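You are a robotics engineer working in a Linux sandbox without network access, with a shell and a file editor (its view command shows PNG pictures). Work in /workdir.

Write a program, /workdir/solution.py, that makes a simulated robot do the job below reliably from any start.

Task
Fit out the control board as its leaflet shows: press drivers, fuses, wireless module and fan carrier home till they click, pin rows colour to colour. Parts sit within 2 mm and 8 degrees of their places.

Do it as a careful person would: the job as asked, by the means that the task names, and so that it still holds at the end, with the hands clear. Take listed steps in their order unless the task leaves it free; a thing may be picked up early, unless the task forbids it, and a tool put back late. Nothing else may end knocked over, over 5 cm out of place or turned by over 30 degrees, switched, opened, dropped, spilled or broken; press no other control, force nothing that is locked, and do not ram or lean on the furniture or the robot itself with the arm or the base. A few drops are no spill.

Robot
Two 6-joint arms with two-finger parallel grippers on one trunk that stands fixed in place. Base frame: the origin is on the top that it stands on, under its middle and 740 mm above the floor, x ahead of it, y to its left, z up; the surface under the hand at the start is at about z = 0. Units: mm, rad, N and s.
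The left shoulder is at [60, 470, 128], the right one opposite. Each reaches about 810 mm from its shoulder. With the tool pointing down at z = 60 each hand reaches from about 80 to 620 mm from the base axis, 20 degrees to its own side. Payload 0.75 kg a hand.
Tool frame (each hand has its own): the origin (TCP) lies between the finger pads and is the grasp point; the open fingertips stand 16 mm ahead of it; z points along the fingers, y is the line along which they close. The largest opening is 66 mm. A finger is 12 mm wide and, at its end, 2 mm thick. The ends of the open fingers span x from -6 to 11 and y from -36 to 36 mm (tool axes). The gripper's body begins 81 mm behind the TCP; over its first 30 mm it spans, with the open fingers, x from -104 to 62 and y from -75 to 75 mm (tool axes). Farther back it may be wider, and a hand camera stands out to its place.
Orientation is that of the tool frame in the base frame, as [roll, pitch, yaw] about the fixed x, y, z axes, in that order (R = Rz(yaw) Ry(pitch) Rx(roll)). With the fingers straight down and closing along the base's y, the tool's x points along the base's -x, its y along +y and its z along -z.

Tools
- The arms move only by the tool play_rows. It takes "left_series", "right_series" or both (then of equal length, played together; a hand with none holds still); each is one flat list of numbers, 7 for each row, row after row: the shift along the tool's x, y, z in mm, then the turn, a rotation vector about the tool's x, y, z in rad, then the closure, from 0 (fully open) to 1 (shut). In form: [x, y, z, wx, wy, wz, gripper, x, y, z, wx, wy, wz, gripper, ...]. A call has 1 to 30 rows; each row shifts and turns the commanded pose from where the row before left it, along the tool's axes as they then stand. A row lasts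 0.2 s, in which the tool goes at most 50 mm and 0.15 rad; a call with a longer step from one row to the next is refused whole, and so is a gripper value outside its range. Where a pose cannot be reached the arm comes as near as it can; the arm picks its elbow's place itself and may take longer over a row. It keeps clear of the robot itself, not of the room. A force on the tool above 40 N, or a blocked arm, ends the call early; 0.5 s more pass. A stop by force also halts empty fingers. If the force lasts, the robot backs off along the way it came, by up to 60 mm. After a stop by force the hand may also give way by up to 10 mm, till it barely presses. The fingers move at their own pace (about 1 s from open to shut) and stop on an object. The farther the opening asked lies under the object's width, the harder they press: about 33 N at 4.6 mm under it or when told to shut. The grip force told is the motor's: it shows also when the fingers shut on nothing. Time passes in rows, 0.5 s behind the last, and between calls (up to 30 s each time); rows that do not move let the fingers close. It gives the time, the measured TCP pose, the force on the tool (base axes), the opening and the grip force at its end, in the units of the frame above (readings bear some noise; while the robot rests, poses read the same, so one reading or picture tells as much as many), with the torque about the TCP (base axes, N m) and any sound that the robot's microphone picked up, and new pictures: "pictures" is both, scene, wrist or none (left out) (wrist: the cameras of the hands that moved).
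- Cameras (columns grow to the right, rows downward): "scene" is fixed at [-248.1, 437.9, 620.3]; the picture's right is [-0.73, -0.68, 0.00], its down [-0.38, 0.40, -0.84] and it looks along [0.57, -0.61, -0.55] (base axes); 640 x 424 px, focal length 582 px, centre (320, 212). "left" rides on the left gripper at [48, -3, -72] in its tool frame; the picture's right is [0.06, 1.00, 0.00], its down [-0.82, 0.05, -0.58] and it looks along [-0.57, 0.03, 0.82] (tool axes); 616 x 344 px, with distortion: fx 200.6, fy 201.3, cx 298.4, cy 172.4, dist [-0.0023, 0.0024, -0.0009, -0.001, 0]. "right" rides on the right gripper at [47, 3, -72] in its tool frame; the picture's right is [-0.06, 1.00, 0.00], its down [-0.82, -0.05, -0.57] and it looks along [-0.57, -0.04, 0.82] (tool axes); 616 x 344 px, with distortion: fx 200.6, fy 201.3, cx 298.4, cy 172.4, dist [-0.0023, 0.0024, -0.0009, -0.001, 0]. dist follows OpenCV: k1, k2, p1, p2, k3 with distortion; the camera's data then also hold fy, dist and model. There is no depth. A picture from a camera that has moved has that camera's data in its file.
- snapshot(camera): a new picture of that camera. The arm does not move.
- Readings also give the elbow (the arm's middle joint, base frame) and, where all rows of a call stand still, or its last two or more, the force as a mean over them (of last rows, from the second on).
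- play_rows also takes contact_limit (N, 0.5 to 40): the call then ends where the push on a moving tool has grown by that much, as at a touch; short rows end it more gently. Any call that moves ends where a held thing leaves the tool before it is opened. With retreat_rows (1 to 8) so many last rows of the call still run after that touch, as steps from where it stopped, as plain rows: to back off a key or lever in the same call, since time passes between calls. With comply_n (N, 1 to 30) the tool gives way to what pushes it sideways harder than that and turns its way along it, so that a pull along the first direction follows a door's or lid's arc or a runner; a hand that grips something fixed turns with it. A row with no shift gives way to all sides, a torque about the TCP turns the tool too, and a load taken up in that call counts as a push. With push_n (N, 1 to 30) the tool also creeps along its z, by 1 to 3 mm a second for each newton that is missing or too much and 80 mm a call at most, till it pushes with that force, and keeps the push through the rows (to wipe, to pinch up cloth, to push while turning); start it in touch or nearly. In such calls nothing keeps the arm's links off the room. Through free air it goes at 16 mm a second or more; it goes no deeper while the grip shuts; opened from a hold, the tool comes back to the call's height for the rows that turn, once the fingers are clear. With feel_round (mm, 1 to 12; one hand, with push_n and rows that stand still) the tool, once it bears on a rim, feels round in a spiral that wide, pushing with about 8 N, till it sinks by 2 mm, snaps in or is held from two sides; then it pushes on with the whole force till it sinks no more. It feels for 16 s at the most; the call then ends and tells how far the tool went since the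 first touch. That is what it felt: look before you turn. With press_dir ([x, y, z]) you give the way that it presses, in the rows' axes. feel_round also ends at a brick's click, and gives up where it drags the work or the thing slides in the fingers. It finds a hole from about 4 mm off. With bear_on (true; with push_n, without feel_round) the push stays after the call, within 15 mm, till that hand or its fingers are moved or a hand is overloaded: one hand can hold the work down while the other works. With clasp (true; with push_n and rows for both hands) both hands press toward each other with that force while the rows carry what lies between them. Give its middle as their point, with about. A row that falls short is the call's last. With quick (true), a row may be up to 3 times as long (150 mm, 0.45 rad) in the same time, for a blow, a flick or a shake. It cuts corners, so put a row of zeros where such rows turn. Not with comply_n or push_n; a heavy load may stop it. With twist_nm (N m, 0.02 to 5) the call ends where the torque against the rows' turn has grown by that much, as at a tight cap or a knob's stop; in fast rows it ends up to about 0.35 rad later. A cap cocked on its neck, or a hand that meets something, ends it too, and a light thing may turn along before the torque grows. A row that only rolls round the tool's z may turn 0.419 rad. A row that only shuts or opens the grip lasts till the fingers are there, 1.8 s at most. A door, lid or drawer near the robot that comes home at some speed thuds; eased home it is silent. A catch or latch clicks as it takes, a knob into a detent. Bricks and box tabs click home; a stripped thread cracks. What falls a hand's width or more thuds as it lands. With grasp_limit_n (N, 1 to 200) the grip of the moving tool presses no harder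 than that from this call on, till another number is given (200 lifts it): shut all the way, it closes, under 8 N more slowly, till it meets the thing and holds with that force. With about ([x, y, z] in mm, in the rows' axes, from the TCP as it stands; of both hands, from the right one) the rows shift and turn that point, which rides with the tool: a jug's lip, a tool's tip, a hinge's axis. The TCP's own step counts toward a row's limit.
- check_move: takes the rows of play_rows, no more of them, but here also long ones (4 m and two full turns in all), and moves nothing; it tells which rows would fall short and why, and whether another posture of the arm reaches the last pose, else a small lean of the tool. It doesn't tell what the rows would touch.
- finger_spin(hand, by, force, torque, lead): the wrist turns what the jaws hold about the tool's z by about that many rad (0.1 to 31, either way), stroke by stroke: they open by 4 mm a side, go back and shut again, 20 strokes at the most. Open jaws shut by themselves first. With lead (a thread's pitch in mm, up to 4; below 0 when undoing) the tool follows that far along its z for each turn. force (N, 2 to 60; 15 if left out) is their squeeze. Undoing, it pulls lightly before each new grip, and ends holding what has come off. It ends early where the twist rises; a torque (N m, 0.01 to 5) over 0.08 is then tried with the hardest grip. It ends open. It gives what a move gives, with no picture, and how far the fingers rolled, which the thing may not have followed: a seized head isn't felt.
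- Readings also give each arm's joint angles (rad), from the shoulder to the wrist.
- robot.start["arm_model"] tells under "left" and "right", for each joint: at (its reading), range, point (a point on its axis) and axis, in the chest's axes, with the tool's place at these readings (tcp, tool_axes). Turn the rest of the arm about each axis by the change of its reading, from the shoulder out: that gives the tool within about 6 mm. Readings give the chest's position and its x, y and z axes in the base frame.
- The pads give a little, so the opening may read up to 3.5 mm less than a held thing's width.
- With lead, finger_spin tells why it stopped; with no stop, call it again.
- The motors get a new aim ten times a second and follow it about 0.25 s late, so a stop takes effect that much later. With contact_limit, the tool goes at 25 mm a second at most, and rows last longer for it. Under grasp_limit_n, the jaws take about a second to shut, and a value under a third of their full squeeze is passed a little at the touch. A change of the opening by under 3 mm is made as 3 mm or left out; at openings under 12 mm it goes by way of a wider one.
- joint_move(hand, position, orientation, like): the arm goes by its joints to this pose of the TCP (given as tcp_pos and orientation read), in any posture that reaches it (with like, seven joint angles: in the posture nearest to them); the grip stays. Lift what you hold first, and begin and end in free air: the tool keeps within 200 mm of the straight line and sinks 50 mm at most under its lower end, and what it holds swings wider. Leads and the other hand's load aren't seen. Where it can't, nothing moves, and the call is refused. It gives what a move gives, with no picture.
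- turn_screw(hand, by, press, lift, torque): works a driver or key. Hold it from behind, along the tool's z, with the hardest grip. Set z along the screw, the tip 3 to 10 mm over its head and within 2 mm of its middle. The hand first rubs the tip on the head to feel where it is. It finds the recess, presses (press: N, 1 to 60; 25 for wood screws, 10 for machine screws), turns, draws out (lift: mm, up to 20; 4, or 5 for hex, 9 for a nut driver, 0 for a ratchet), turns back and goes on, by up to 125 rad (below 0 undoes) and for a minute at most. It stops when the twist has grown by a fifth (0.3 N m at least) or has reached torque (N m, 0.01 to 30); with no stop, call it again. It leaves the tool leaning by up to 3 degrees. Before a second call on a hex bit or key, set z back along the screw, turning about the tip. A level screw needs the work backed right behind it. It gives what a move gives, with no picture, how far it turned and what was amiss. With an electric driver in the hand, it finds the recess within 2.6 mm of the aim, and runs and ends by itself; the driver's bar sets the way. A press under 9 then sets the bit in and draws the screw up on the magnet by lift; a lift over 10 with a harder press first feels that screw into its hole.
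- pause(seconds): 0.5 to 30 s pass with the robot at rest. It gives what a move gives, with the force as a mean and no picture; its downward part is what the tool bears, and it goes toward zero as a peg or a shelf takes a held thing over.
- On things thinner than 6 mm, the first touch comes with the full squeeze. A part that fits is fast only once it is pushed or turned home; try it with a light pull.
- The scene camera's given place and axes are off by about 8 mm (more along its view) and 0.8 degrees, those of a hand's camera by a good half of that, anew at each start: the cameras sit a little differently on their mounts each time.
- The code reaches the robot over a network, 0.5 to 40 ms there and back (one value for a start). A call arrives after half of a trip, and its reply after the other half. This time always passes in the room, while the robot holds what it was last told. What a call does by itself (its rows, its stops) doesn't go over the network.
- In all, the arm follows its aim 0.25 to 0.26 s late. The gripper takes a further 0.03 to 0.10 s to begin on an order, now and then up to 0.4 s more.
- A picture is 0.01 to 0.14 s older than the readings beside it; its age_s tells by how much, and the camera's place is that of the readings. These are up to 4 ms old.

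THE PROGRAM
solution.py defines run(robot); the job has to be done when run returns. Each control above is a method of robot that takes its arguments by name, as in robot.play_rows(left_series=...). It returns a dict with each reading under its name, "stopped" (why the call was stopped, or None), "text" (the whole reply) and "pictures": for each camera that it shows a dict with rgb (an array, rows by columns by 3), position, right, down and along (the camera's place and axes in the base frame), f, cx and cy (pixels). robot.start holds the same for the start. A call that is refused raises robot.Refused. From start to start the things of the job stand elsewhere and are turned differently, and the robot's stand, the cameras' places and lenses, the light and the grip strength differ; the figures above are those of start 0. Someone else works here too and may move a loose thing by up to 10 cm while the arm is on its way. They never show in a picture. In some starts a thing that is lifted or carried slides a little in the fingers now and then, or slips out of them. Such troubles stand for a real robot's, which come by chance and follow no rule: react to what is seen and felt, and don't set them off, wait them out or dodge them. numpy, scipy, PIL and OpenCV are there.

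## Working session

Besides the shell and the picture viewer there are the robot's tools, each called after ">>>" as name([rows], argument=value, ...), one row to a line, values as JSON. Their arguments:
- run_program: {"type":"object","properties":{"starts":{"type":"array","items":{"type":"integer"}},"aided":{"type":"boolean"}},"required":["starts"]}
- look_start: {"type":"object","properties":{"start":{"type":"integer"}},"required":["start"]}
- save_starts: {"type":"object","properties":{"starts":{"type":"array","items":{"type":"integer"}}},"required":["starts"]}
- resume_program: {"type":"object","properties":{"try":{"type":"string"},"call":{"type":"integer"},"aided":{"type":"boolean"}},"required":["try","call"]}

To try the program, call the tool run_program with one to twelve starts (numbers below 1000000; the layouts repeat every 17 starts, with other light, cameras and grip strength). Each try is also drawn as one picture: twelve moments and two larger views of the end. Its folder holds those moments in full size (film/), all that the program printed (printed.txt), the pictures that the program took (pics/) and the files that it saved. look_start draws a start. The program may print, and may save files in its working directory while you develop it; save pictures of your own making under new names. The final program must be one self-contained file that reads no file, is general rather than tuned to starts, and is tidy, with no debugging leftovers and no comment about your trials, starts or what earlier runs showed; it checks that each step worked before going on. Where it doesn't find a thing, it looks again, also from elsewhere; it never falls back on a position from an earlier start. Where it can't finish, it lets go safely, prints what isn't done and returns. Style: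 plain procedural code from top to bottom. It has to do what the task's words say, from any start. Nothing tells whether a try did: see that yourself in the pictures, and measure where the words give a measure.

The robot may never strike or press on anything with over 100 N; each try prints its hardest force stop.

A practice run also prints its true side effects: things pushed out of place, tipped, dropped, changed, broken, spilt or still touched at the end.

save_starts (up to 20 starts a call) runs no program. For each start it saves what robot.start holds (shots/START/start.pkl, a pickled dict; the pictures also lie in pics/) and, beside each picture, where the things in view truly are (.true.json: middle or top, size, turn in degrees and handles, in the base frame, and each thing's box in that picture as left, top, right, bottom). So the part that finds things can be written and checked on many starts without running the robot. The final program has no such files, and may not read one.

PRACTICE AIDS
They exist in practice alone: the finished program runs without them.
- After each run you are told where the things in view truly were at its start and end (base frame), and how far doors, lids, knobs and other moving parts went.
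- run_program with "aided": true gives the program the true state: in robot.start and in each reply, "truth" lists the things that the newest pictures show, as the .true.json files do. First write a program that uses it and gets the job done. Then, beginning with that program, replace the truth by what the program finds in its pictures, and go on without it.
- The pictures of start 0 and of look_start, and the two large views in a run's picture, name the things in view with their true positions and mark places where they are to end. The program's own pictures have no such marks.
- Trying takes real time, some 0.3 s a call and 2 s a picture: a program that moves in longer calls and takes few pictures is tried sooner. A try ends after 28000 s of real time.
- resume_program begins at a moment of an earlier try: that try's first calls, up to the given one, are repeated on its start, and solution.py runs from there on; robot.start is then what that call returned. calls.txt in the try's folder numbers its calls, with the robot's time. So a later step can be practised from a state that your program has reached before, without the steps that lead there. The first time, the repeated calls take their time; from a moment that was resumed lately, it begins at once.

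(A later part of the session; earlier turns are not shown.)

View /workdir/v/a.png

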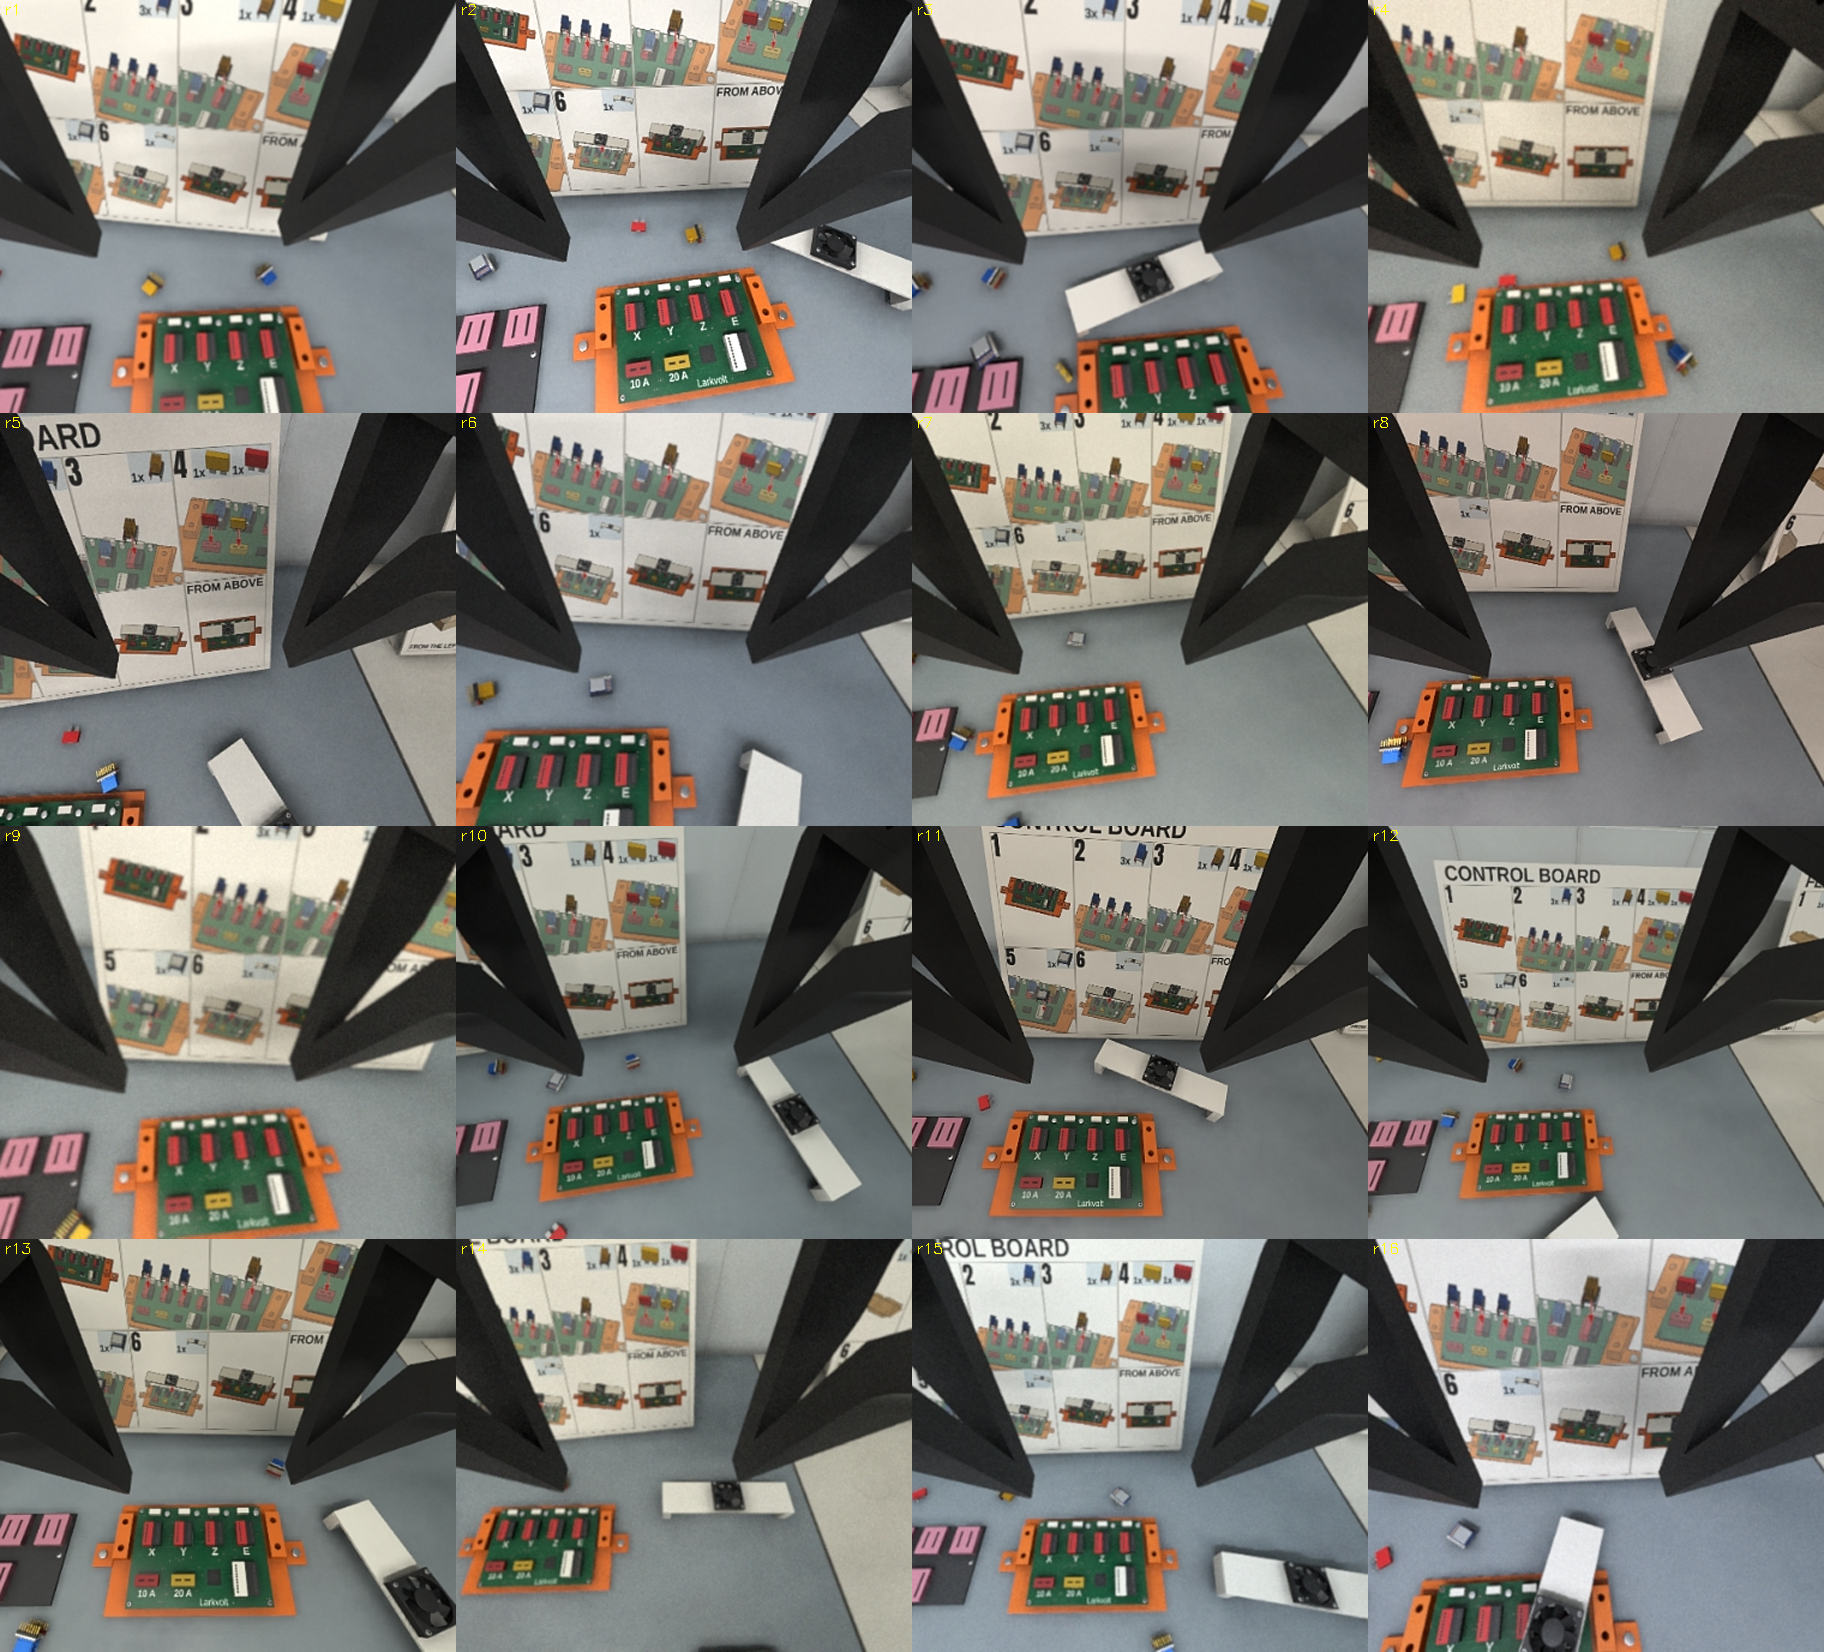

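View /workdir/v/sheet1.png

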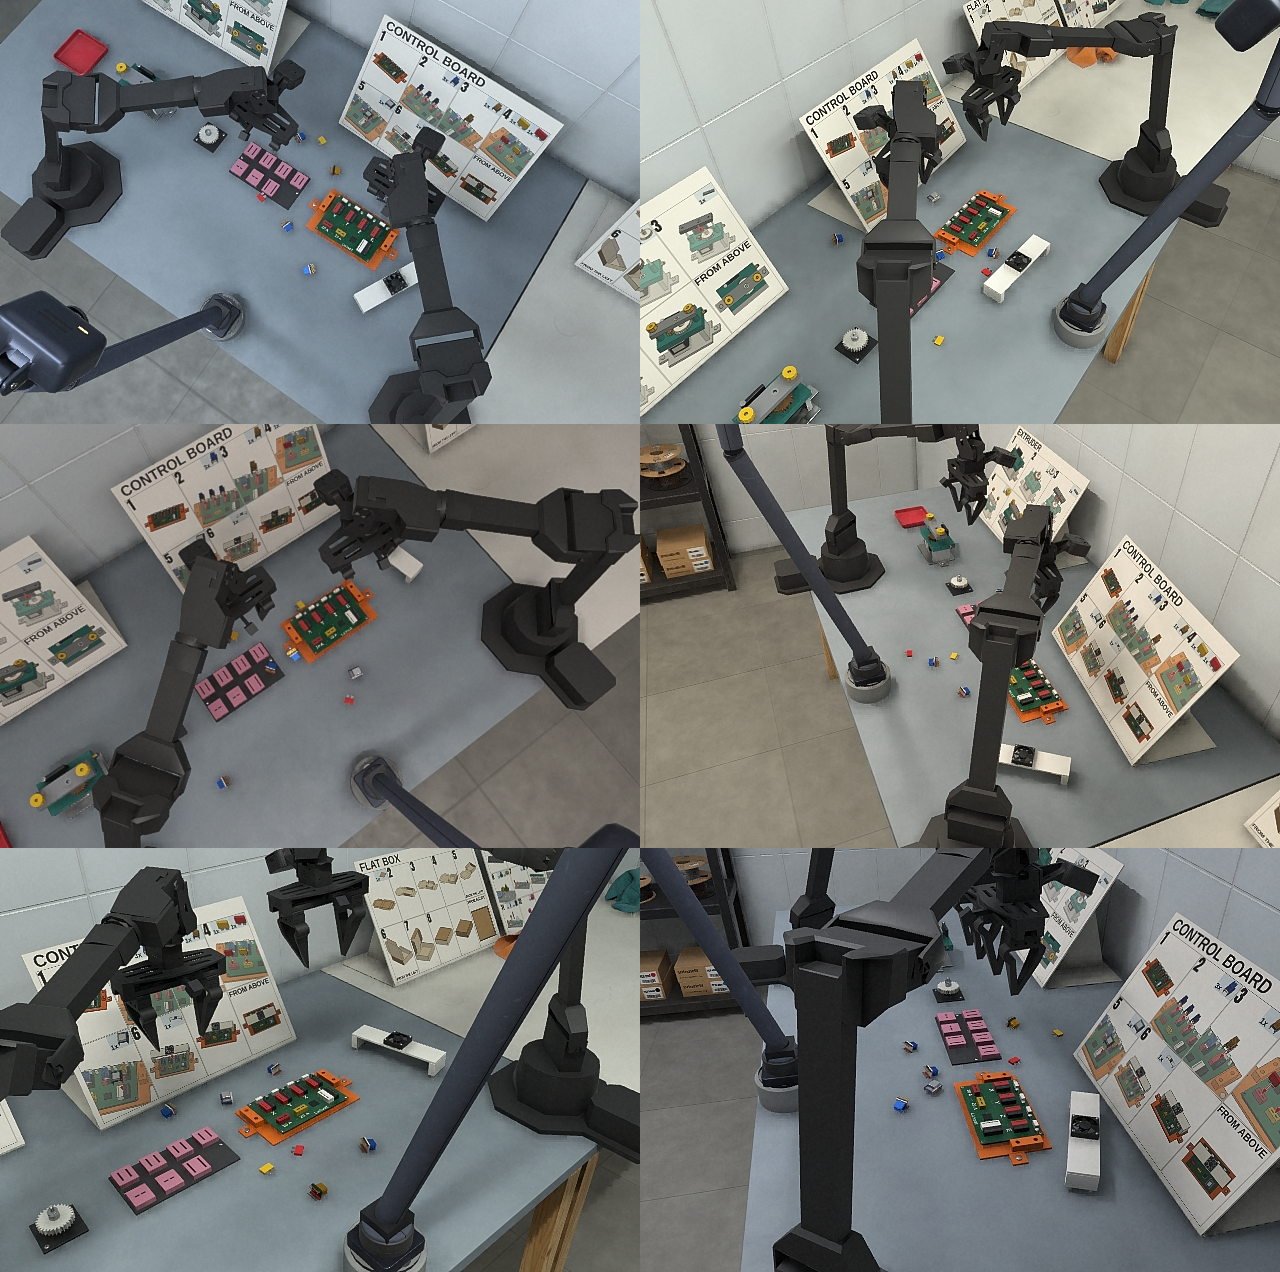

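View /workdir/v/sheet2.png

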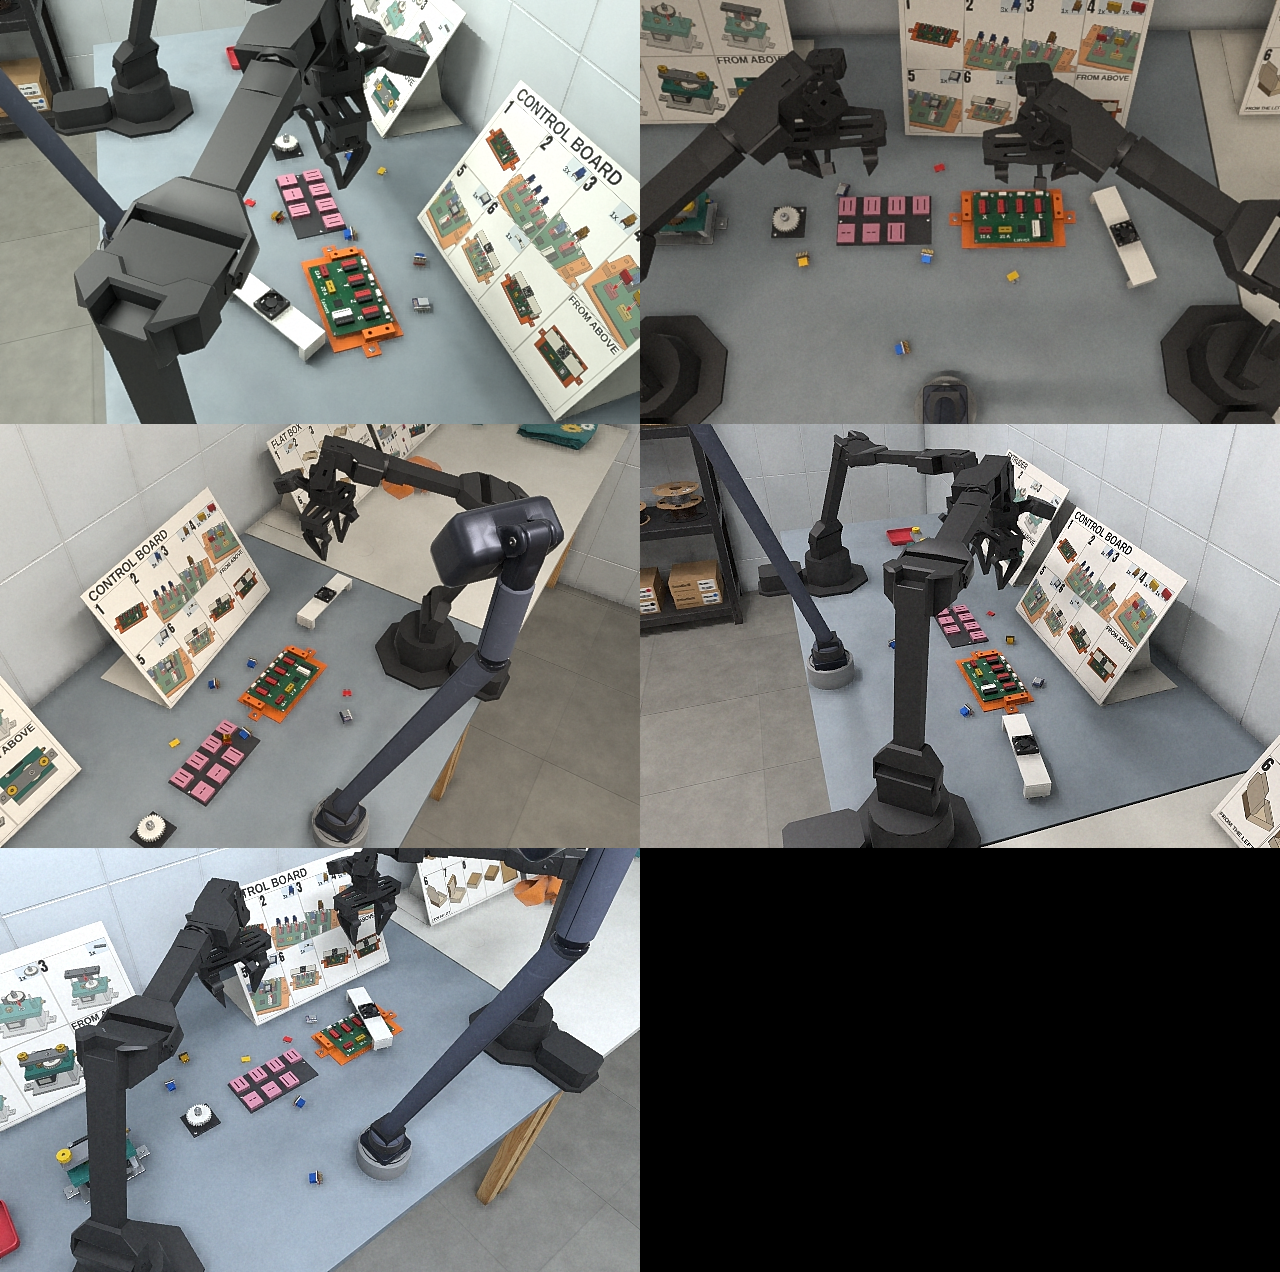

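```bash
cd /workdir; mkdir -p dev; cat > dev/base.py <<'EOF'
import numpy as np, pickle, cv2
from scipy.spatial.transform import Rotation as Rot
np.set_printoptions(precision=2, suppress=True, linewidth=170)
DOWN = np.diag([-1., 1., -1.])
def rot(v): return cv2.Rodrigues(np.asarray(v, float))[0]
def rotvec(R): return Rot.from_matrix(R).as_rotvec()
def Rx(a): return rot([np.radians(a),0,0])
def Ry(a): return rot([0,np.radians(a),0])
def Rz(a): return rot([0,0,np.radians(a)])
def T_(R=None, p=(0,0,0)):
    T=np.eye(4)
    if R is not None: T[:3,:3]=R
    T[:3,3]=p
    return T
def inv(T): return T_(T[:3,:3].T, -T[:3,:3].T@T[:3,3])
def app(T,P): return np.asarray(P,float)@T[:3,:3].T+T[:3,3]
def pose(r,h): return T_(Rot.from_euler('xyz', r[h+'_orientation']).as_matrix(), r[h+'_tcp_pos'])
def joints(r,h): return np.delete(np.array(r[h+'_joint angles']),2)
def campose(p): return T_(Rot.from_matrix(np.array([p['right'],p['down'],p['along']]).T).as_matrix(), p['position'])
SG={'left':-1.,'right':1.}
def chain(h,q):
    s=SG[h]
    T=T_(rot([0,0,s*q[0]]),[60,-470*s,128]); out=[T]
    T=T@T_(rot([0,q[1],0])); out.append(T)
    T=T@T_(rot([0,q[2]-np.pi/2,0]),[59.55,0,300]); out.append(T)
    T=T@T_(rot([s*q[3],0,0]),[200,0,0]); out.append(T)
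    T=T@T_(rot([0,q[4],0]),[100,0,0]); out.append(T)
    T=T@T_(rot([s*q[5],0,0]),[104.8,0,0]); out.append(T)
    out.append(T@T_(Ry(90),[95,0,0]))
    return out
def fk(h,q): return chain(h,q)[-1]
def ik(h,T,like=None):
    s=SG[h]
    w=T[:3,3]-199.8*T[:3,2]-[60,-470*s,128]
    a=np.arctan2(w[1],w[0]); r=np.hypot(w[0],w[1]); d=np.hypot(r,w[2])
    L1=np.hypot(59.55,300); L2=300.
    c=(L1*L1+d*d-L2*L2)/(2*L1*d); c2=(L1*L1+L2*L2-d*d)/(2*L1*L2)
    if abs(c)>1 or abs(c2)>1: return None
    e=np.arctan2(w[2],r)+np.arccos(c)
    q2=np.pi/2-e-np.arctan2(59.55,300)
    f=e-(np.pi-np.arccos(c2))
    q3=-f-q2+np.pi/2
    R=(rot([0,0,a])@rot([0,-f,0])).T@T[:3,:3]@Ry(-90)
    q5=np.arccos(np.clip(R[0,0],-1,1))
    q4=np.arctan2(R[1,0],-R[2,0]); q6=np.arctan2(R[0,1],R[0,2])
    return np.array([s*a,q2,q3,s*q4,q5,s*q6])
class Dev:
    def __init__(s,robot):
        s.robot=robot; s.r=robot.start; s.log=[]
        s.cmd={h:pose(robot.start,h) for h in SG}
        s.g={h:0.0 if robot.start[h+'_finger_gap']>64 else 1.0 for h in SG}
        s.rec('start',robot.start)
    def rec(s,tag,r):
        s.r=r; s.log.append(dict(tag=tag,r=r,cmd={h:s.cmd[h].copy() for h in SG}))
    def save(s): pickle.dump(s.log,open('log.pkl','wb'))
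    def rows(s,h,Ts,gs=None):
        rows=[]; A=s.cmd[h]
        for i,B in enumerate(Ts):
            D=inv(A)@B; rows+=list(D[:3,3])+list(rotvec(D[:3,:3]))+[s.g[h] if gs is None else gs[i]]; A=B
        return [float(x) for x in rows]
    def path(s,h,T,step=30,ang=0.12,nmin=1):
        A=s.cmd[h]; rv=rotvec(A[:3,:3].T@T[:3,:3]); d=T[:3,3]-A[:3,3]
        n=int(max(nmin,np.ceil(np.linalg.norm(d)/step),np.ceil(np.linalg.norm(rv)/ang)))
        return [T_(A[:3,:3]@rot(rv*i/n),A[:3,3]+d*i/n) for i in range(1,n+1)]
    def go(s,h,T,g=None,pics='none',tag='',step=30,hold=0,quiet=False,**kw):
        if g is not None: s.g[h]=g
        if ik(h,T) is None: print('UNREACHABLE',tag,T[:3,3]); return s.r
        Ts=s.path(h,T,step)+[T]*hold
        while Ts:
            c,Ts=Ts[:30],Ts[30:]
            r=s.robot.play_rows(**{h+'_series':s.rows(h,c)},pictures='none' if Ts else pics,**kw)
            s.cmd[h]=c[-1]
        s.rec(tag,r); M=pose(r,h)
        if not quiet: print(len(s.log)-1,tag,h,T[:3,3],'err',M[:3,3]-T[:3,3],'dq',1000*(joints(r,h)-ik(h,T)),r['stopped'],r[h+'_force'],r[h+'_finger_gap'])
        return r
    def snap(s,c,tag=''):
        r=s.robot.snapshot(camera=c); rr=dict(s.r); rr.update(r); s.rec(tag,rr); return r
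def look(h,target,dist,az,el,roll=0):
    """tool pose whose camera looks at target from azimuth az / elevation el"""
    d=-np.array([np.cos(np.radians(el))*np.cos(np.radians(az)),np.cos(np.radians(el))*np.sin(np.radians(az)),np.sin(np.radians(el))])
    R=Rz(az+180)@Ry(el-55)@DOWN@Rz(roll)
    c=np.array(target)-d*dist
    return T_(R,c-R@[48,0,-72])
EOF
python3 - <<'EOF'
import sys; sys.path.insert(0,'dev')
from base import *
for s in range(0,17,2):
    d=pickle.load(open(f'shots/{s}/start.pkl','rb'))
    for h in SG:
        m=d['arm_model'][h]; q=np.delete(m['at'],2); T=fk(h,q); P=pose(d,h); p=d['pictures'][h]
        C=inv(P)@campose(p)
        print(s,h,m['point'][1],T[:3,3]-[0,0,128]-m['tcp'],np.abs(T[:3,:3].T-m['tool_axes']).max().round(4),(ik(h,P)-q)*1000,C[:3,3],np.degrees(rotvec(C[:3,:3])),p['f'],p['fy'],p['cx'],p['cy'],p['dist'][:2]*100,p['rgb'].shape)
EOF
```

```text
0 left [60.0, 470.0, 0.0] [-0.11  0.02 -0.04] 0.0008 [-0.3  -1.56  2.45  0.44 -1.83  2.14] [ 47.25  -2.46 -71.6 ] [-28.08 -26.46  83.79] 200.6 201.3 298.4 172.4 [-0.23  0.24] (344, 616, 3)
0 right [60.0, -470.0, 0.0] [-0.06 -0.   -0.12] 0.0009 [ 0.01 -0.88  1.26 -0.25 -1.69  0.19] [ 47.43   2.85 -71.5 ] [-26.78 -28.58  90.27] 200.6 201.3 298.4 172.4 [-0.23  0.24] (344, 616, 3)
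2 left [60.0, 470.0, 0.0] [-0.09  0.02 -0.17] 0.001 [-0.65 -0.04 -0.17  0.36 -0.18  0.06] [ 47.34  -2.41 -71.5 ] [-28.09 -26.38  83.58] 200.6 201.3 298.4 172.4 [-0.23  0.24] (344, 616, 3)
2 right [60.0, -470.0, 0.0] [-0.08 -0.02 -0.07] 0.0008 [ 0.28 -0.65  0.46 -0.12 -0.4  -0.03] [ 47.35   2.91 -70.99] [-26.82 -28.5   90.2 ] 200.6 201.3 298.4 172.4 [-0.23  0.24] (344, 616, 3)
4 left [60.0, 470.0, 0.0] [-0.06 -0.   -0.1 ] 0.0008 [-0.26 -0.98  0.77  0.01 -0.91  1.62] [ 47.94  -3.66 -71.11] [-28.07 -26.44  83.74] 200.6 201.3 298.4 172.4 [-0.23  0.24] (344, 616, 3)
4 right [60.0, -470.0, 0.0] [-0.08  0.03 -0.07] 0.0009 [ 0.27  0.07 -0.34 -0.63  0.53  2.16] [ 47.74   2.87 -71.2 ] [-26.88 -28.51  90.18] 200.6 201.3 298.4 172.4 [-0.23  0.24] (344, 616, 3)
6 left [60.0, 470.0, 0.0] [-0.08  0.01 -0.05] 0.0009 [-0.11 -0.   -0.15 -0.34  0.23  0.9 ] [ 46.94  -2.36 -71.4 ] [-28.07 -26.43  83.61] 200.6 201.3 298.4 172.4 [-0.23  0.24] (344, 616, 3)
6 right [60.0, -470.0, 0.0] [-0.14  0.02 -0.1 ] 0.0008 [-0.35 -0.16 -0.45 -0.16  0.24 -0.02] [ 47.54   2.78 -70.99] [-26.86 -28.51  90.25] 200.6 201.3 298.4 172.4 [-0.23  0.24] (344, 616, 3)
8 left [60.0, 470.0, 0.0] [-0.02  0.06 -0.07] 0.0008 [ 0.09 -0.28  0.62 -0.02 -0.06  0.64] [ 47.94  -2.48 -71.41] [-28.12 -26.54  83.72] 200.6 201.3 298.4 172.4 [-0.23  0.24] (344, 616, 3)
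8 right [60.0, -470.0, 0.0] [-0.12 -0.02 -0.12] 0.0008 [-0.39 -0.96  0.48  0.   -1.07 -0.16] [ 47.44   3.31 -71.1 ] [-26.81 -28.61  90.32] 200.6 201.3 298.4 172.4 [-0.23  0.24] (344, 616, 3)
10 left [60.0, 470.0, 0.0] [-0.01  0.01 -0.06] 0.0008 [-0.78 -0.93  1.05  0.71 -0.24 -0.12] [ 48.18  -3.48 -71.32] [-28.09 -26.44  83.53] 200.6 201.3 298.4 172.4 [-0.23  0.24] (344, 616, 3)
10 right [60.0, -470.0, 0.0] [-0.09  0.03 -0.09] 0.0008 [-0.01 -0.05 -0.25  0.27 -0.09  0.54] [ 47.69   3.01 -70.99] [-26.79 -28.54  90.14] 200.6 201.3 298.4 172.4 [-0.23  0.24] (344, 616, 3)
12 left [60.0, 470.0, 0.0] [-0.02  0.03 -0.09] 0.0008 [ 0.74 -0.67  1.15 -1.29 -0.35  2.41] [ 47.3   -2.02 -71.4 ] [-28.04 -26.43  83.72] 200.6 201.3 298.4 172.4 [-0.23  0.24] (344, 616, 3)
12 right [60.0, -470.0, 0.0] [-0.08 -0.02 -0.12] 0.0009 [ 0.44  1.16 -1.46 -1.48  0.57  0.28] [ 47.49   2.77 -71.09] [-26.91 -28.43  90.31] 200.6 201.3 298.4 172.4 [-0.23  0.24] (344, 616, 3)
14 left [60.0, 470.0, 0.0] [-0.12 -0.   -0.07] 0.0007 [-0.62 -1.67  2.    0.54 -2.36 -0.71] [ 47.22  -2.14 -71.63] [-28.05 -26.29  83.57] 200.6 201.3 298.4 172.4 [-0.23  0.24] (344, 616, 3)
14 right [60.0, -470.0, 0.0] [-0.08 -0.02 -0.12] 0.0009 [ 0.57  0.08 -0.15  0.64 -0.88  0.62] [ 47.28   2.66 -71.02] [-26.81 -28.52  90.21] 200.6 201.3 298.4 172.4 [-0.23  0.24] (344, 616, 3)
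16 left [60.0, 470.0, 0.0] [-0.12  0.01 -0.09] 0.0009 [ 0.05 -0.05 -0.9   0.1   0.17  1.53] [ 47.34  -3.32 -71.32] [-28.19 -26.47  83.64] 200.6 201.3 298.4 172.4 [-0.23  0.24] (344, 616, 3)
16 right [60.0, -470.0, 0.0] [-0.04 -0.04 -0.12] 0.0009 [-0.56 -0.5   0.87  0.73 -1.81  1.2 ] [ 47.4    2.85 -71.18] [-26.9  -28.59  90.08] 200.6 201.3 298.4 172.4 [-0.23  0.24] (344, 616, 3)
```

```bash
cd /workdir; cat > solution.py <<'EOF'
import sys; sys.path.insert(0,'/workdir/dev')
from base import *
def run(robot):
    D=Dev(robot)
    D.go('left',T_(DOWN,[250,300,250]))
    B=[281,-166,15]
    for az,el,dist,roll in [(180,90,190,0),(180,70,170,0),(180,55,170,0),(180,40,190,0),(180,25,200,0),(225,45,170,0),(270,45,180,0),(270,25,210,0),(270,80,170,0),(315,50,170,0),(135,50,170,0),(90,60,180,0),(180,90,260,0),(200,60,300,0)]:
        D.go('right',look('right',B,dist,az,el),pics='wrist',tag='board',hold=2)
    for tgt in ([300,-110,15],[300,-220,15],[255,-120,15],[255,-210,15]):
        for az,el in ((180,55),(180,85)):
            D.go('right',look('right',tgt,135,az,el),pics='wrist',tag='boardnear',hold=2)
    D.go('right',T_(DOWN,[300,-250,150]))
    for az,el,dist in [(180,90,230),(118+180,50,200),(118+180,20,220),(208,50,220),(208,20,230),(250,35,220),(120,55,220)]:
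        D.go('right',look('right',[307,-359,30],dist,az,el),pics='wrist',tag='fan',hold=2)
    D.go('right',T_(DOWN,[300,-200,150]))
    for az,el in [(180,85),(180,50),(245,50),(245,30),(290,45),(335,60)]:
        D.go('right',look('right',[379,-125,7],130,az,el),pics='wrist',tag='gold',hold=2)
    D.go('right',T_(DOWN,[300,-250,200]))
    D.go('left',T_(DOWN,[300,100,150]))
    for az,el in [(180,75),(180,50),(135,35),(92,50),(92,25),(45,50)]:
        D.go('left',look('left',[369,-2,7],130,az,el),pics='wrist',tag='wl',hold=2)
    for az,el in [(180,85),(180,50),(135,40),(83,50),(83,30),(20,50)]:
        D.go('left',look('left',[338,102,12],135,az,el),pics='wrist',tag='blue',hold=2)
    D.go('left',T_(DOWN,[250,100,100]))
    for az,el in [(148,85),(148,40),(58,50),(58,25),(0,45)]:
        D.go('left',look('left',[151,50,3],125,az,el),pics='wrist',tag='fuse',hold=2)
    D.go('left',T_(DOWN,[250,100,100]))
    for az,el in [(180,85),(180,45),(90,45),(90,25),(135,60)]:
        D.go('left',look('left',[281,64,10],200,az,el),pics='wrist',tag='tray',hold=2)
    for g in (0.3,0.6,0.7,0.8,1.0):
        D.go('left',T_(DOWN,[150,150,150]),g=g,pics='wrist',tag='grip',hold=6)
    D.save()
EOF
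```

```text
(no output)
```

>>> run_program(starts=[0])

```text
start 0: the program ran to its end; ended at 142 s after 68 calls; force stops 6, the hardest at 52 N; side effects: none; picture: runs/004_start0/film.png
truly, at the start (base frame, mm): blue motor driver middle [349.0, 172.0, 7.0], turned 131.0 degrees; blue motor driver middle [338.0, 102.0, 12.0], turned 83.0 degrees; blue motor driver middle [422.0, 72.0, 7.0], turned 20.0 degrees; gold motor driver middle [379.0, -125.0, 7.0], turned 155.0 degrees; red fuse middle [151.0, 50.0, 3.0], turned 58.0 degrees; yellow fuse middle [380.0, 122.0, 3.0], turned -27.0 degrees; wireless module middle [369.0, -2.0, 7.0], turned -88.0 degrees; fan carrier middle [307.0, -359.0, 24.0], turned 28.0 degrees; spare gear middle [281.0, 234.0, 25.0], turned -90.0 degrees; board leaflet middle [568.0, -166.0, 133.0], turned -87.0 degrees; cover nut middle [281.0, 379.0, 97.0], turned -90.0 degrees; extruder cover middle [281.0, 424.0, 85.0], turned -90.0 degrees; stripped gear middle [281.0, 413.0, 68.0], turned -84.0 degrees; extruder leaflet middle [585.0, 424.0, 133.0], turned -90.0 degrees
truly, at the end (base frame, mm): blue motor driver middle [349.0, 172.0, 7.0], turned 131.0 degrees; blue motor driver middle [338.0, 102.0, 12.0], turned 83.0 degrees; blue motor driver middle [422.0, 72.0, 7.0], turned 20.0 degrees; gold motor driver middle [379.0, -125.0, 7.0], turned 155.0 degrees; red fuse middle [151.0, 50.0, 3.0], turned 58.0 degrees; yellow fuse middle [380.0, 122.0, 3.0], turned -27.0 degrees; fan carrier middle [307.0, -359.0, 24.0], turned 28.0 degrees; spare gear middle [281.0, 234.0, 25.0], turned -90.0 degrees; cover nut middle [281.0, 379.0, 97.0], turned -90.0 degrees; stripped gear middle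 [281.0, 413.0, 68.0], turned -84.0 degrees; board leaflet middle [568.0, -166.0, 133.0], turned -87.0 degrees; extruder cover middle [281.0, 424.0, 85.0], turned -90.0 degrees; cover nut middle [281.0, 469.0, 97.0], turned -90.0 degrees
0.53 -8.87  2.8   0.98] None [-4.4, 11.9, 0.6] 66.0
54 fuse left [124.92  66.3   26.23] err [ 3.78  2.3  -7.83] dq [ -4.88  22.32  -2.56 -11.79   3.72  -1.9 ] None [1.2, -11.2, -0.5] 65.9
55 fuse left [164.91  72.27  31.21] err [ 1.29  3.33 -0.11] dq [-2.13 -5.79  8.17 -8.47  2.24  2.87] None [-3.8, 8.9, -0.2] 66.0
56 fuse left [169.93  80.29  17.47] err [-0.23  1.51 -6.47] dq [ -0.31  20.65  -9.38 -19.7    8.82  12.22] None [3.7, -7.1, -2.0] 66.0
57 fuse left [179.61  50.    28.82] err [ 2.59  3.   -0.62] dq [-3.7  -2.69  6.44 -8.17  0.52  5.79] None [-3.6, 10.6, -0.5] 66.0
58  left [250. 100. 100.] err [-47.3 -29.2 -58.3] dq [   92.6    193.77   -85.2     86.      43.83 -4150.4 ] None [-2.0, 3.3, -4.5] 66.0
59 tray left [269.14  64.   122.89] err [-52.44  21.3  -66.09] dq [  245.82  -354.1    722.34  -367.41  -849.21 -3970.29] None [3.5, -10.9, -1.5] 66.0
60 tray left [199.35  64.    88.85] err [ 26.95  -2.8  -49.15] dq [ -159.51   227.72  -191.51   244.67   160.63 -4446.15] None [-6.1, 10.9, -0.6] 66.0
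61 tray left [281.   145.65  88.85] err [-54.7  -84.75 -49.05] dq [  239.95   393.68  -430.7    -68.51   332.91 -2337.91] None [-3.0, 9.0, 0.0] 66.0
62 tray left [281.   167.69  56.17] err [ -46.2  -128.59  -31.87] dq [  410.48   843.62 -1309.1   -622.84  1221.96 -1664.67] None [-10.3, 21.8, 18.3] 65.8
63 tray left [239.66 105.34 107.3 ] err [ -3.46 -64.74 -81.3 ] dq [   36.23   426.73  -395.85    75.27   176.43 -3275.74] stopped in row 4 (left hand): the force on the tool passed its limit at 42 N (the readings are from after the stop); the commanded pose is now the measured one [-6.1, 12.8, 0.4] 65.9
64 grip left [150. 150. 150.] err [  92.2 -111.5 -127.3] dq [ -165.63   842.11  -811.09    94.     346.38 -4076.63] stopped in row 3 (left hand): the force on the tool passed its limit at 46 N (the readings are from after the stop); the commanded pose is now the measured one [5.6, -11.6, 6.2] 46.1
65 grip left [150. 150. 150.] err [  98.6 -105.  -128.7] dq [ -177.63   840.11  -801.09    80.     350.38 -4075.63] None [5.4, -2.4, 2.0] 27.4
66 grip left [150. 150. 150.] err [  98.6 -104.8 -128.6] dq [ -177.63   840.11  -801.09    80.     348.38 -4080.63] None [5.4, -2.0, 2.9] 26.6
67 grip left [150. 150. 150.] err [  98.4 -104.7 -128.6] dq [ -177.63   838.11  -799.09    80.     348.38 -4080.63] None [5.5, -0.6, 2.3] 26.2
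68 grip left [150. 150. 150.] err [  98.4 -104.5 -128.5] dq [ -177.63   838.11  -799.09    80.     348.38 -4080.63] None [4.9, 1.1, 1.6] 25.9
```

```bash
cd /workdir; cat runs/004_start0/printed.txt | cut -c1-170 | head -40
```

```text
1  left [250. 300. 250.] err [ 2.2 -2.6  0.6] dq [  5.1   15.75 -14.53  -2.     6.19   0.1 ] None [5.1, -4.8, 5.4] 66.0
2 board right [ 279.02 -166.    118.49] err [1.18 1.7  4.81] dq [  3.03 -13.78  -2.97  -1.89  -5.93   1.51] None [1.0, 2.9, 2.4] 66.0
3 board right [ 250.59 -166.     92.78] err [ 1.01  0.4  -4.48] dq [-2.87 19.54 -8.8   2.04  4.57 -6.04] None [9.5, 10.5, -0.3] 66.0
4 board right [ 231.49 -166.     82.26] err [ 0.71  0.6  -3.46] dq [-3.18 14.55 -6.26  5.    2.12 -5.18] None [6.2, 10.1, 0.7] 66.0
5 board right [ 200.45 -166.     80.01] err [ 2.05  1.2  -2.31] dq [-0.78 15.16 -7.72 -7.17  3.81  3.97] None [3.8, 11.0, -0.6] 66.0
6 board right [ 177.31 -166.     61.17] err [0.79 3.6  6.63] dq [  1.4  -12.05  -9.1   -5.16   2.22   2.81] None [2.0, 2.0, 2.7] 66.0
7 board right [ 238.27 -208.73   72.64] err [-1.97 -1.57 -3.14] dq [ 2.15  2.47  9.57  0.11 -6.44  1.36] None [-3.2, -2.7, -5.5] 66.0
8 board right [ 281.   -233.51   79.71] err [-2.3  -0.59  3.19] dq [  1.98 -15.12   6.44   3.86   2.05  -2.81] None [-7.5, -5.8, -3.0] 66.0
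9 board right [ 281.   -278.76   65.4 ] err [-0.4   1.86  0.3 ] dq [ 2.06  6.88 -7.2   3.03  8.66  2.1 ] None [9.2, 4.3, -1.2] 66.0
10 board right [ 281.   -182.45   96.88] err [-0.8  -2.25  4.02] dq [ -3.73 -19.72  11.3    4.57  -3.62   0.33] None [-6.5, -10.9, -1.6] 66.0
11 board right [ 320.02 -205.02   77.69] err [-0.32  1.22 -3.99] dq [ 2.04 17.36 -7.73 -2.06  4.54  0.28] None [9.4, 9.0, -0.1] 66.0
12 board right [ 241.98 -126.98   77.69] err [ 34.92 -37.42   3.11] dq [ -172.32   -12.93     6.48    92.15    56.17 -4988.84] None [-6.0, -10.8, -2.2] 66.0
13 board right [ 281.   -117.54   94.98] err [  9.7  -81.66  -1.18] dq [  -83.69  -166.57   233.1   -132.61   -44.79 -4835.37] None [6.5, 8.8, -0.7] 66.0
14 board right [ 279.02 -166.    188.49] err [-10.32 -33.9  -52.59] dq [  139.03  -528.86   767.09  -343.56 -1005.77 -3822.57] None [6.1, 9.2, 2.3] 66.0
15 board right [ 179.08 -203.09  198.9 ] err [ 89.42   4.09 -60.6 ] dq [ -229.04   -23.21   264.66    14.76  -617.42 -3799.67] None [-3.8, -7.3, -4.6] 66.0
16 boardnear right [ 270.57 -110.     53.59] err [ -19.67 -138.2   -19.09] dq [ -240.55  -454.4    732.57   171.    -553.76 -4057.55] stopped in row 7 (right hand): the f
17 boardnear right [ 293.8  -110.     63.13] err [ -53.   -147.5   -28.03] dq [  103.71  -839.13  1343.38 -1098.46 -1437.41 -2780.52] None [7.0, 5.5, -0.9] 66.0
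18 boardnear right [ 270.57 -220.     53.59] err [-70.87  66.4   -8.59] dq [  230.19     0.59    46.48   131.    -177.66 -3553.81] None [-3.9, -9.1, -0.6] 66.0
19 boardnear right [ 293.8  -220.     63.13] err [-110.5    54.6   -12.63] dq [  745.03  -467.67   743.21 -1249.99 -1053.72 -2000.61] None [1.9, 9.8, -1.9] 66.0
20 boardnear right [ 225.57 -120.     53.59] err [ 41.73 -80.   -10.99] dq [ -294.94  -184.04   320.49   201.    -269.04 -4109.94] stopped in row 7 (right hand): the forc
21 boardnear right [ 248.8  -120.     63.13] err [ -2.5  -91.9  -16.13] dq [  163.92  -636.61  1023.62 -1424.31 -1277.54 -2388.56] None [6.2, 6.4, -1.7] 66.0
22 boardnear right [ 225.57 -210.     53.59] err [-8.47 83.3   4.61] dq [   89.24    94.19  -125.75   127.    -145.04 -3675.76] None [-4.3, -10.0, -2.1] 66.0
23 boardnear right [ 248.8  -210.     63.13] err [-49.7   73.    -2.73] dq [  626.87  -329.69   524.13 -1323.15  -989.57 -2044.77] None [1.5, 9.8, -2.9] 66.0
24  right [ 300. -250.  150.] err [-167.1  101.    -8.1] dq [  581.05   -89.14   137.14    45.    -224.59 -3125.95] None [-0.9, -2.6, -5.2] 66.0
25 fan right [ 305.02 -359.    173.49] err [-231.12  292.6    16.81] dq [ 1533.62  -162.82   191.33  -941.15  -848.2  -1771.22] None [3.7, -10.0, -3.7] 66.0
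26 fan right [ 341.96 -424.75  115.67] err [-309.66  387.65   44.63] dq [ 1635.39   178.1   -296.76  -372.8   -283.14 -1054.12] None [2.3, -10.3, -5.0] 66.0
27 fan right [ 366.21 -470.35   73.8 ] err [-335.91  442.25   84.6 ] dq [2016.91 -126.59 -214.07 -707.36 -422.25 -546.52] None [2.2, -11.6, -4.2] 66.0
28 fan right [ 229.9  -399.99  130.99] err [-127.7   309.09   -3.69] dq [  965.38   428.82  -175.22   483.99  -739.44 -2941.91] None [1.3, 10.8, 0.1] 66.0
29 fan right [ 187.35 -422.62   77.22] err [-83.45 334.02  53.08] dq [ 1566.66  1126.45  -723.53    38.71  -500.56 -2179.54] None [-3.1, -9.2, -3.0] 66.0
30 fan right [ 269.21 -462.82  104.95] err [-255.21  377.32   29.95] dq [ 2252.77   317.05  -226.67 -1336.69  -455.89  -237.53] None [4.5, -7.3, -1.1] 66.0
31 fan right [ 267.91 -291.29  138.21] err [-205.31  107.39  -95.01] dq [ 1282.97   304.23   804.4  -2375.    -202.23    68.77] None [2.0, 4.9, 24.0] 63.7
32  right [ 300. -200.  150.] err [-237.4   16.1 -106.8] dq [ 1148.85    38.82  1142.26 -2377.    -268.68   984.85] None [4.1, 9.0, 21.2] 63.7
33 gold right [ 373.24 -125.     50.15] err [-311.44  -57.9    -6.25] dq [ 1327.24  -676.44  1828.07 -2647.31  -653.85  1122.23] stopped in row 2 (right hand): the force 
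34 gold right [ 349.53 -125.     39.04] err [-289.13  -51.9     8.76] dq [  912.04  -254.66  1320.47 -2669.03   184.31  1048.57] None [-8.8, -3.1, 23.8] 64.5
35 gold right [ 366.55 -151.71   39.04] err [-303.15  -20.69   22.16] dq [ 1014.08  -511.59  1189.57 -2616.51  -221.67   964.31] None [0.6, -1.5, -10.8] 66.0
36 gold right [ 362.66 -160.03   27.03] err [-297.96   -6.67   34.27] dq [  861.52  -474.34   801.62 -3432.41   -32.23  1570.9 ] None [-2.2, -1.6, -11.3] 66.0
37 gold right [ 390.   -155.21   36.35] err [-350.2    -5.99   36.45] dq [ 1437.94  -498.67  1125.42 -2124.68  -127.77   822.92] None [6.5, -5.4, 3.8] 66.0
38 gold right [ 400.26 -134.91   43.67] err [-379.66  -23.19   24.33] dq [ 1438.67  -343.25  1293.5  -1950.67    62.25  1091.41] stopped in row 7 (right hand): the force 
39  right [ 300. -250.  200.] err [-241.4   11.2  -89.2] dq [ 1780.05  -254.68  1203.25 -1600.    -243.16  -615.95] None [-4.6, 7.0, -4.9] 66.0
40  left [300. 100. 150.] err [-1.1  4.   0.2] dq [-2.37 -4.31  5.19 -3.   12.52 -4.37] None [-5.4, 9.6, -2.1] 66.0
```

```bash
cd /workdir; python3 - <<'EOF'
s=open('dev/base.py').read()
s=s.replace("class Dev:","""LO=np.array([-3.0,-1.78,0.08,-3.0,-1.8,-3.0]); HI=np.array([3.0,1.19,3.05,3.0,2.16,3.0])
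def okq(q): return q is not None and (q>LO).all() and (q<HI).all()
class Dev:""")
s=s.replace("""    def go(s,h,T,""","""    def jpath(s,h,T,step=40,ang=0.13):
        q0=ik(h,s.cmd[h]); q1=ik(h,T); n=2
        while True:
            Ts=[fk(h,q0+(q1-q0)*i/n) for i in range(n+1)]
            if all(np.linalg.norm(a[:3,3]-b[:3,3])<step and np.linalg.norm(rotvec(a[:3,:3].T@b[:3,:3]))<ang for a,b in zip(Ts,Ts[1:])): return Ts[1:]
            n+=1
    def go(s,h,T,""")
s=s.replace("quiet=False,**kw","quiet=False,line=False,**kw")
s=s.replace("if ik(h,T) is None:","if not okq(ik(h,T)):")
s=s.replace("Ts=s.path(h,T,step)+[T]*hold","Ts=(s.path(h,T,step) if line else s.jpath(h,T))+[T]*hold")
s=s.replace("""            s.cmd[h]=c[-1]
""","""            s.cmd[h]=c[-1]
            if r['stopped']:
                s.cmd[h]=pose(r,h); break
""")
open('dev/base.py','w').write(s)
s=open('solution.py').read()
s=s.replace("(315,50,170,0),(135,50,170,0),(90,60,180,0),","(180,60,230,0),(135,50,170,0),(90,60,180,0),(45,60,180,0),")
s=s.replace("(290,45),(335,60)","(270,45),(155,35),(65,60)").replace("(118+180,50,200),(118+180,20,220)","(280,50,200),(280,20,220)").replace(",(45,50)]",",(225,50)]").replace(",(20,50)]",",(263,50)]").replace("(58,50),(58,25),(0,45)","(238,50),(90,25),(200,45)")
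open('solution.py','w').write(s)
EOF
```

```text
(no output)
```

>>> run_program(starts=[0], aided=true)

```text
start 0: the program ran to its end; ended at 189 s after 72 calls; force stops 4, the hardest at 51 N; side effects: none; picture: runs/005_start0/film.png
truly, at the start (base frame, mm): blue motor driver middle [349.0, 172.0, 7.0], turned 131.0 degrees; blue motor driver middle [338.0, 102.0, 12.0], turned 83.0 degrees; blue motor driver middle [422.0, 72.0, 7.0], turned 20.0 degrees; gold motor driver middle [379.0, -125.0, 7.0], turned 155.0 degrees; red fuse middle [151.0, 50.0, 3.0], turned 58.0 degrees; yellow fuse middle [380.0, 122.0, 3.0], turned -27.0 degrees; wireless module middle [369.0, -2.0, 7.0], turned -88.0 degrees; fan carrier middle [307.0, -359.0, 24.0], turned 28.0 degrees; spare gear middle [281.0, 234.0, 25.0], turned -90.0 degrees; board leaflet middle [568.0, -166.0, 133.0], turned -87.0 degrees; cover nut middle [281.0, 379.0, 97.0], turned -90.0 degrees; extruder cover middle [281.0, 424.0, 85.0], turned -90.0 degrees; stripped gear middle [281.0, 413.0, 68.0], turned -84.0 degrees; extruder leaflet middle [585.0, 424.0, 133.0], turned -90.0 degrees
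truly, at the end (base frame, mm): blue motor driver middle [349.0, 172.0, 7.0], turned 131.0 degrees; blue motor driver middle [338.0, 102.0, 12.0], turned 83.0 degrees; gold motor driver middle [373.0, -126.0, 7.0], turned 149.0 degrees; red fuse middle [151.0, 50.0, 3.0], turned 58.0 degrees; yellow fuse middle [380.0, 122.0, 3.0], turned -27.0 degrees; wireless module middle [367.0, 13.0, 7.0], turned -114.0 degrees; fan carrier middle [307.0, -359.0, 24.0], turned 28.0 degrees; spare gear middle [281.0, 234.0, 25.0], turned -90.0 degrees; board leaflet middle [579.0, -165.0, 133.0], turned -89.0 degrees; stripped gear middle [281.0, 413.0, 68.0], turned -84.0 degrees; extruder cover middle [281.0, 424.0, 85.0], turned -90.0 degrees
q [ 2.94 -7.02 -2.98 -3.69  4.72  5.8 ] None [-8.4, 6.8, -0.6] 66.0
52 blue left [343.24 144.66  34.53] err [-0.14 -0.06 -5.83] dq [  0.48  20.51 -11.56 -10.53  10.4   10.49] None [8.7, -6.3, -2.5] 66.0
53 blue left [334.02  69.56  47.87] err [ 1.38 -0.16  3.73] dq [-0.79 -4.9  -3.63 -4.81  3.64 -2.69] None [-4.5, 7.5, 0.2] 66.0
54  left [250. 100. 100.] err [ 3.9  0.4 -6.9] dq [ -3.4   25.77 -14.2  -10.     8.83   3.6 ] None [5.2, -10.8, 0.5] 66.0
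55 fuse left [146.48  52.82  41.17] err [3.82 1.38 1.53] dq [ -5.55  -5.26   0.53 -10.87   2.8    0.98] None [-5.1, 12.7, 0.0] 66.0
56 fuse left [124.92  66.3   26.23] err [ 3.28  2.4  -7.03] dq [-4.88 20.32 -2.56 -6.79  3.72 -5.9 ] None [0.8, -10.0, -3.8] 66.0
57 fuse left [137.09  27.73  31.21] err [1.21 1.87 2.69] dq [  0.6  -10.34   8.19  -8.65  -0.59  -5.33] None [-2.8, 11.4, 0.1] 66.0
58 fuse left [151.    85.72  17.47] err [ 0.1  -0.22 -2.97] dq [  2.9   12.15 -10.37 -45.64   8.13  37.47] None [2.4, -9.0, -3.3] 66.0
59 fuse left [124.11  40.21  28.82] err [1.99 2.29 2.08] dq [ -0.58 -10.25   9.57 -11.41  -1.33   5.97] None [-0.6, 11.9, 0.7] 66.0
60  left [250. 100. 100.] err [-0.6 -0.2 -7.2] dq [  6.6   24.77 -10.2  -10.    11.83  11.6 ] None [1.0, -2.5, -4.2] 66.0
61 tray left [269.14  64.   122.89] err [-0.74  0.1   2.61] dq [ 6.82 -3.1  -7.66 -9.41  7.79  5.71] None [-9.8, 11.9, -2.9] 66.0
62 tray left [199.35  64.    88.85] err [ 1.75 -0.1  -7.45] dq [ -2.51  26.72 -15.51  -2.33  15.63  -4.15] None [4.3, -12.1, -0.7] 66.0
63 tray left [281.   145.65  88.85] err [-0.2  -0.65 -4.15] dq [ 3.95 14.68 -6.7  -8.51  6.91  4.09] None [3.5, -6.7, -2.0] 66.0
64 tray left [281.   167.69  56.17] err [-0.5  -1.39 -3.77] dq [  3.48  15.62 -10.1   -6.84   6.96   2.33] None [7.9, -6.7, -1.5] 66.0
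65 tray left [239.66 105.34 107.3 ] err [0.14 2.16 4.1 ] dq [  0.23 -13.27   7.15  -3.73   1.43  -4.74] None [-4.5, 9.8, -2.6] 66.0
66 grip left [150. 150. 150.] err [ 1.2 -1.4 -3.5] dq [ 2.37 18.11 -9.09 -5.    6.38  2.37] None [3.8, -9.2, 0.8] 46.0
67 grip left [150. 150. 150.] err [ 1.6 -1.  -3.3] dq [ 2.37 16.11 -7.09 -9.    6.38  3.37] None [1.4, -6.3, -1.0] 26.0
68 grip left [150. 150. 150.] err [ 1.4 -0.8 -3.6] dq [ 2.37 16.11 -7.09 -9.    4.38  3.37] None [3.0, -8.5, 1.4] 20.0
69 grip left [150. 150. 150.] err [ 1.1 -0.7 -3.6] dq [ 2.37 15.11 -5.09 -7.    4.38  3.37] None [1.4, -6.8, 0.3] 13.0
70 grip left [150. 150. 150.] err [ 1.3 -0.7 -3.2] dq [  3.37  15.11  -5.09 -10.     4.38   5.37] None [1.9, -2.4, -2.5] 0.0
```

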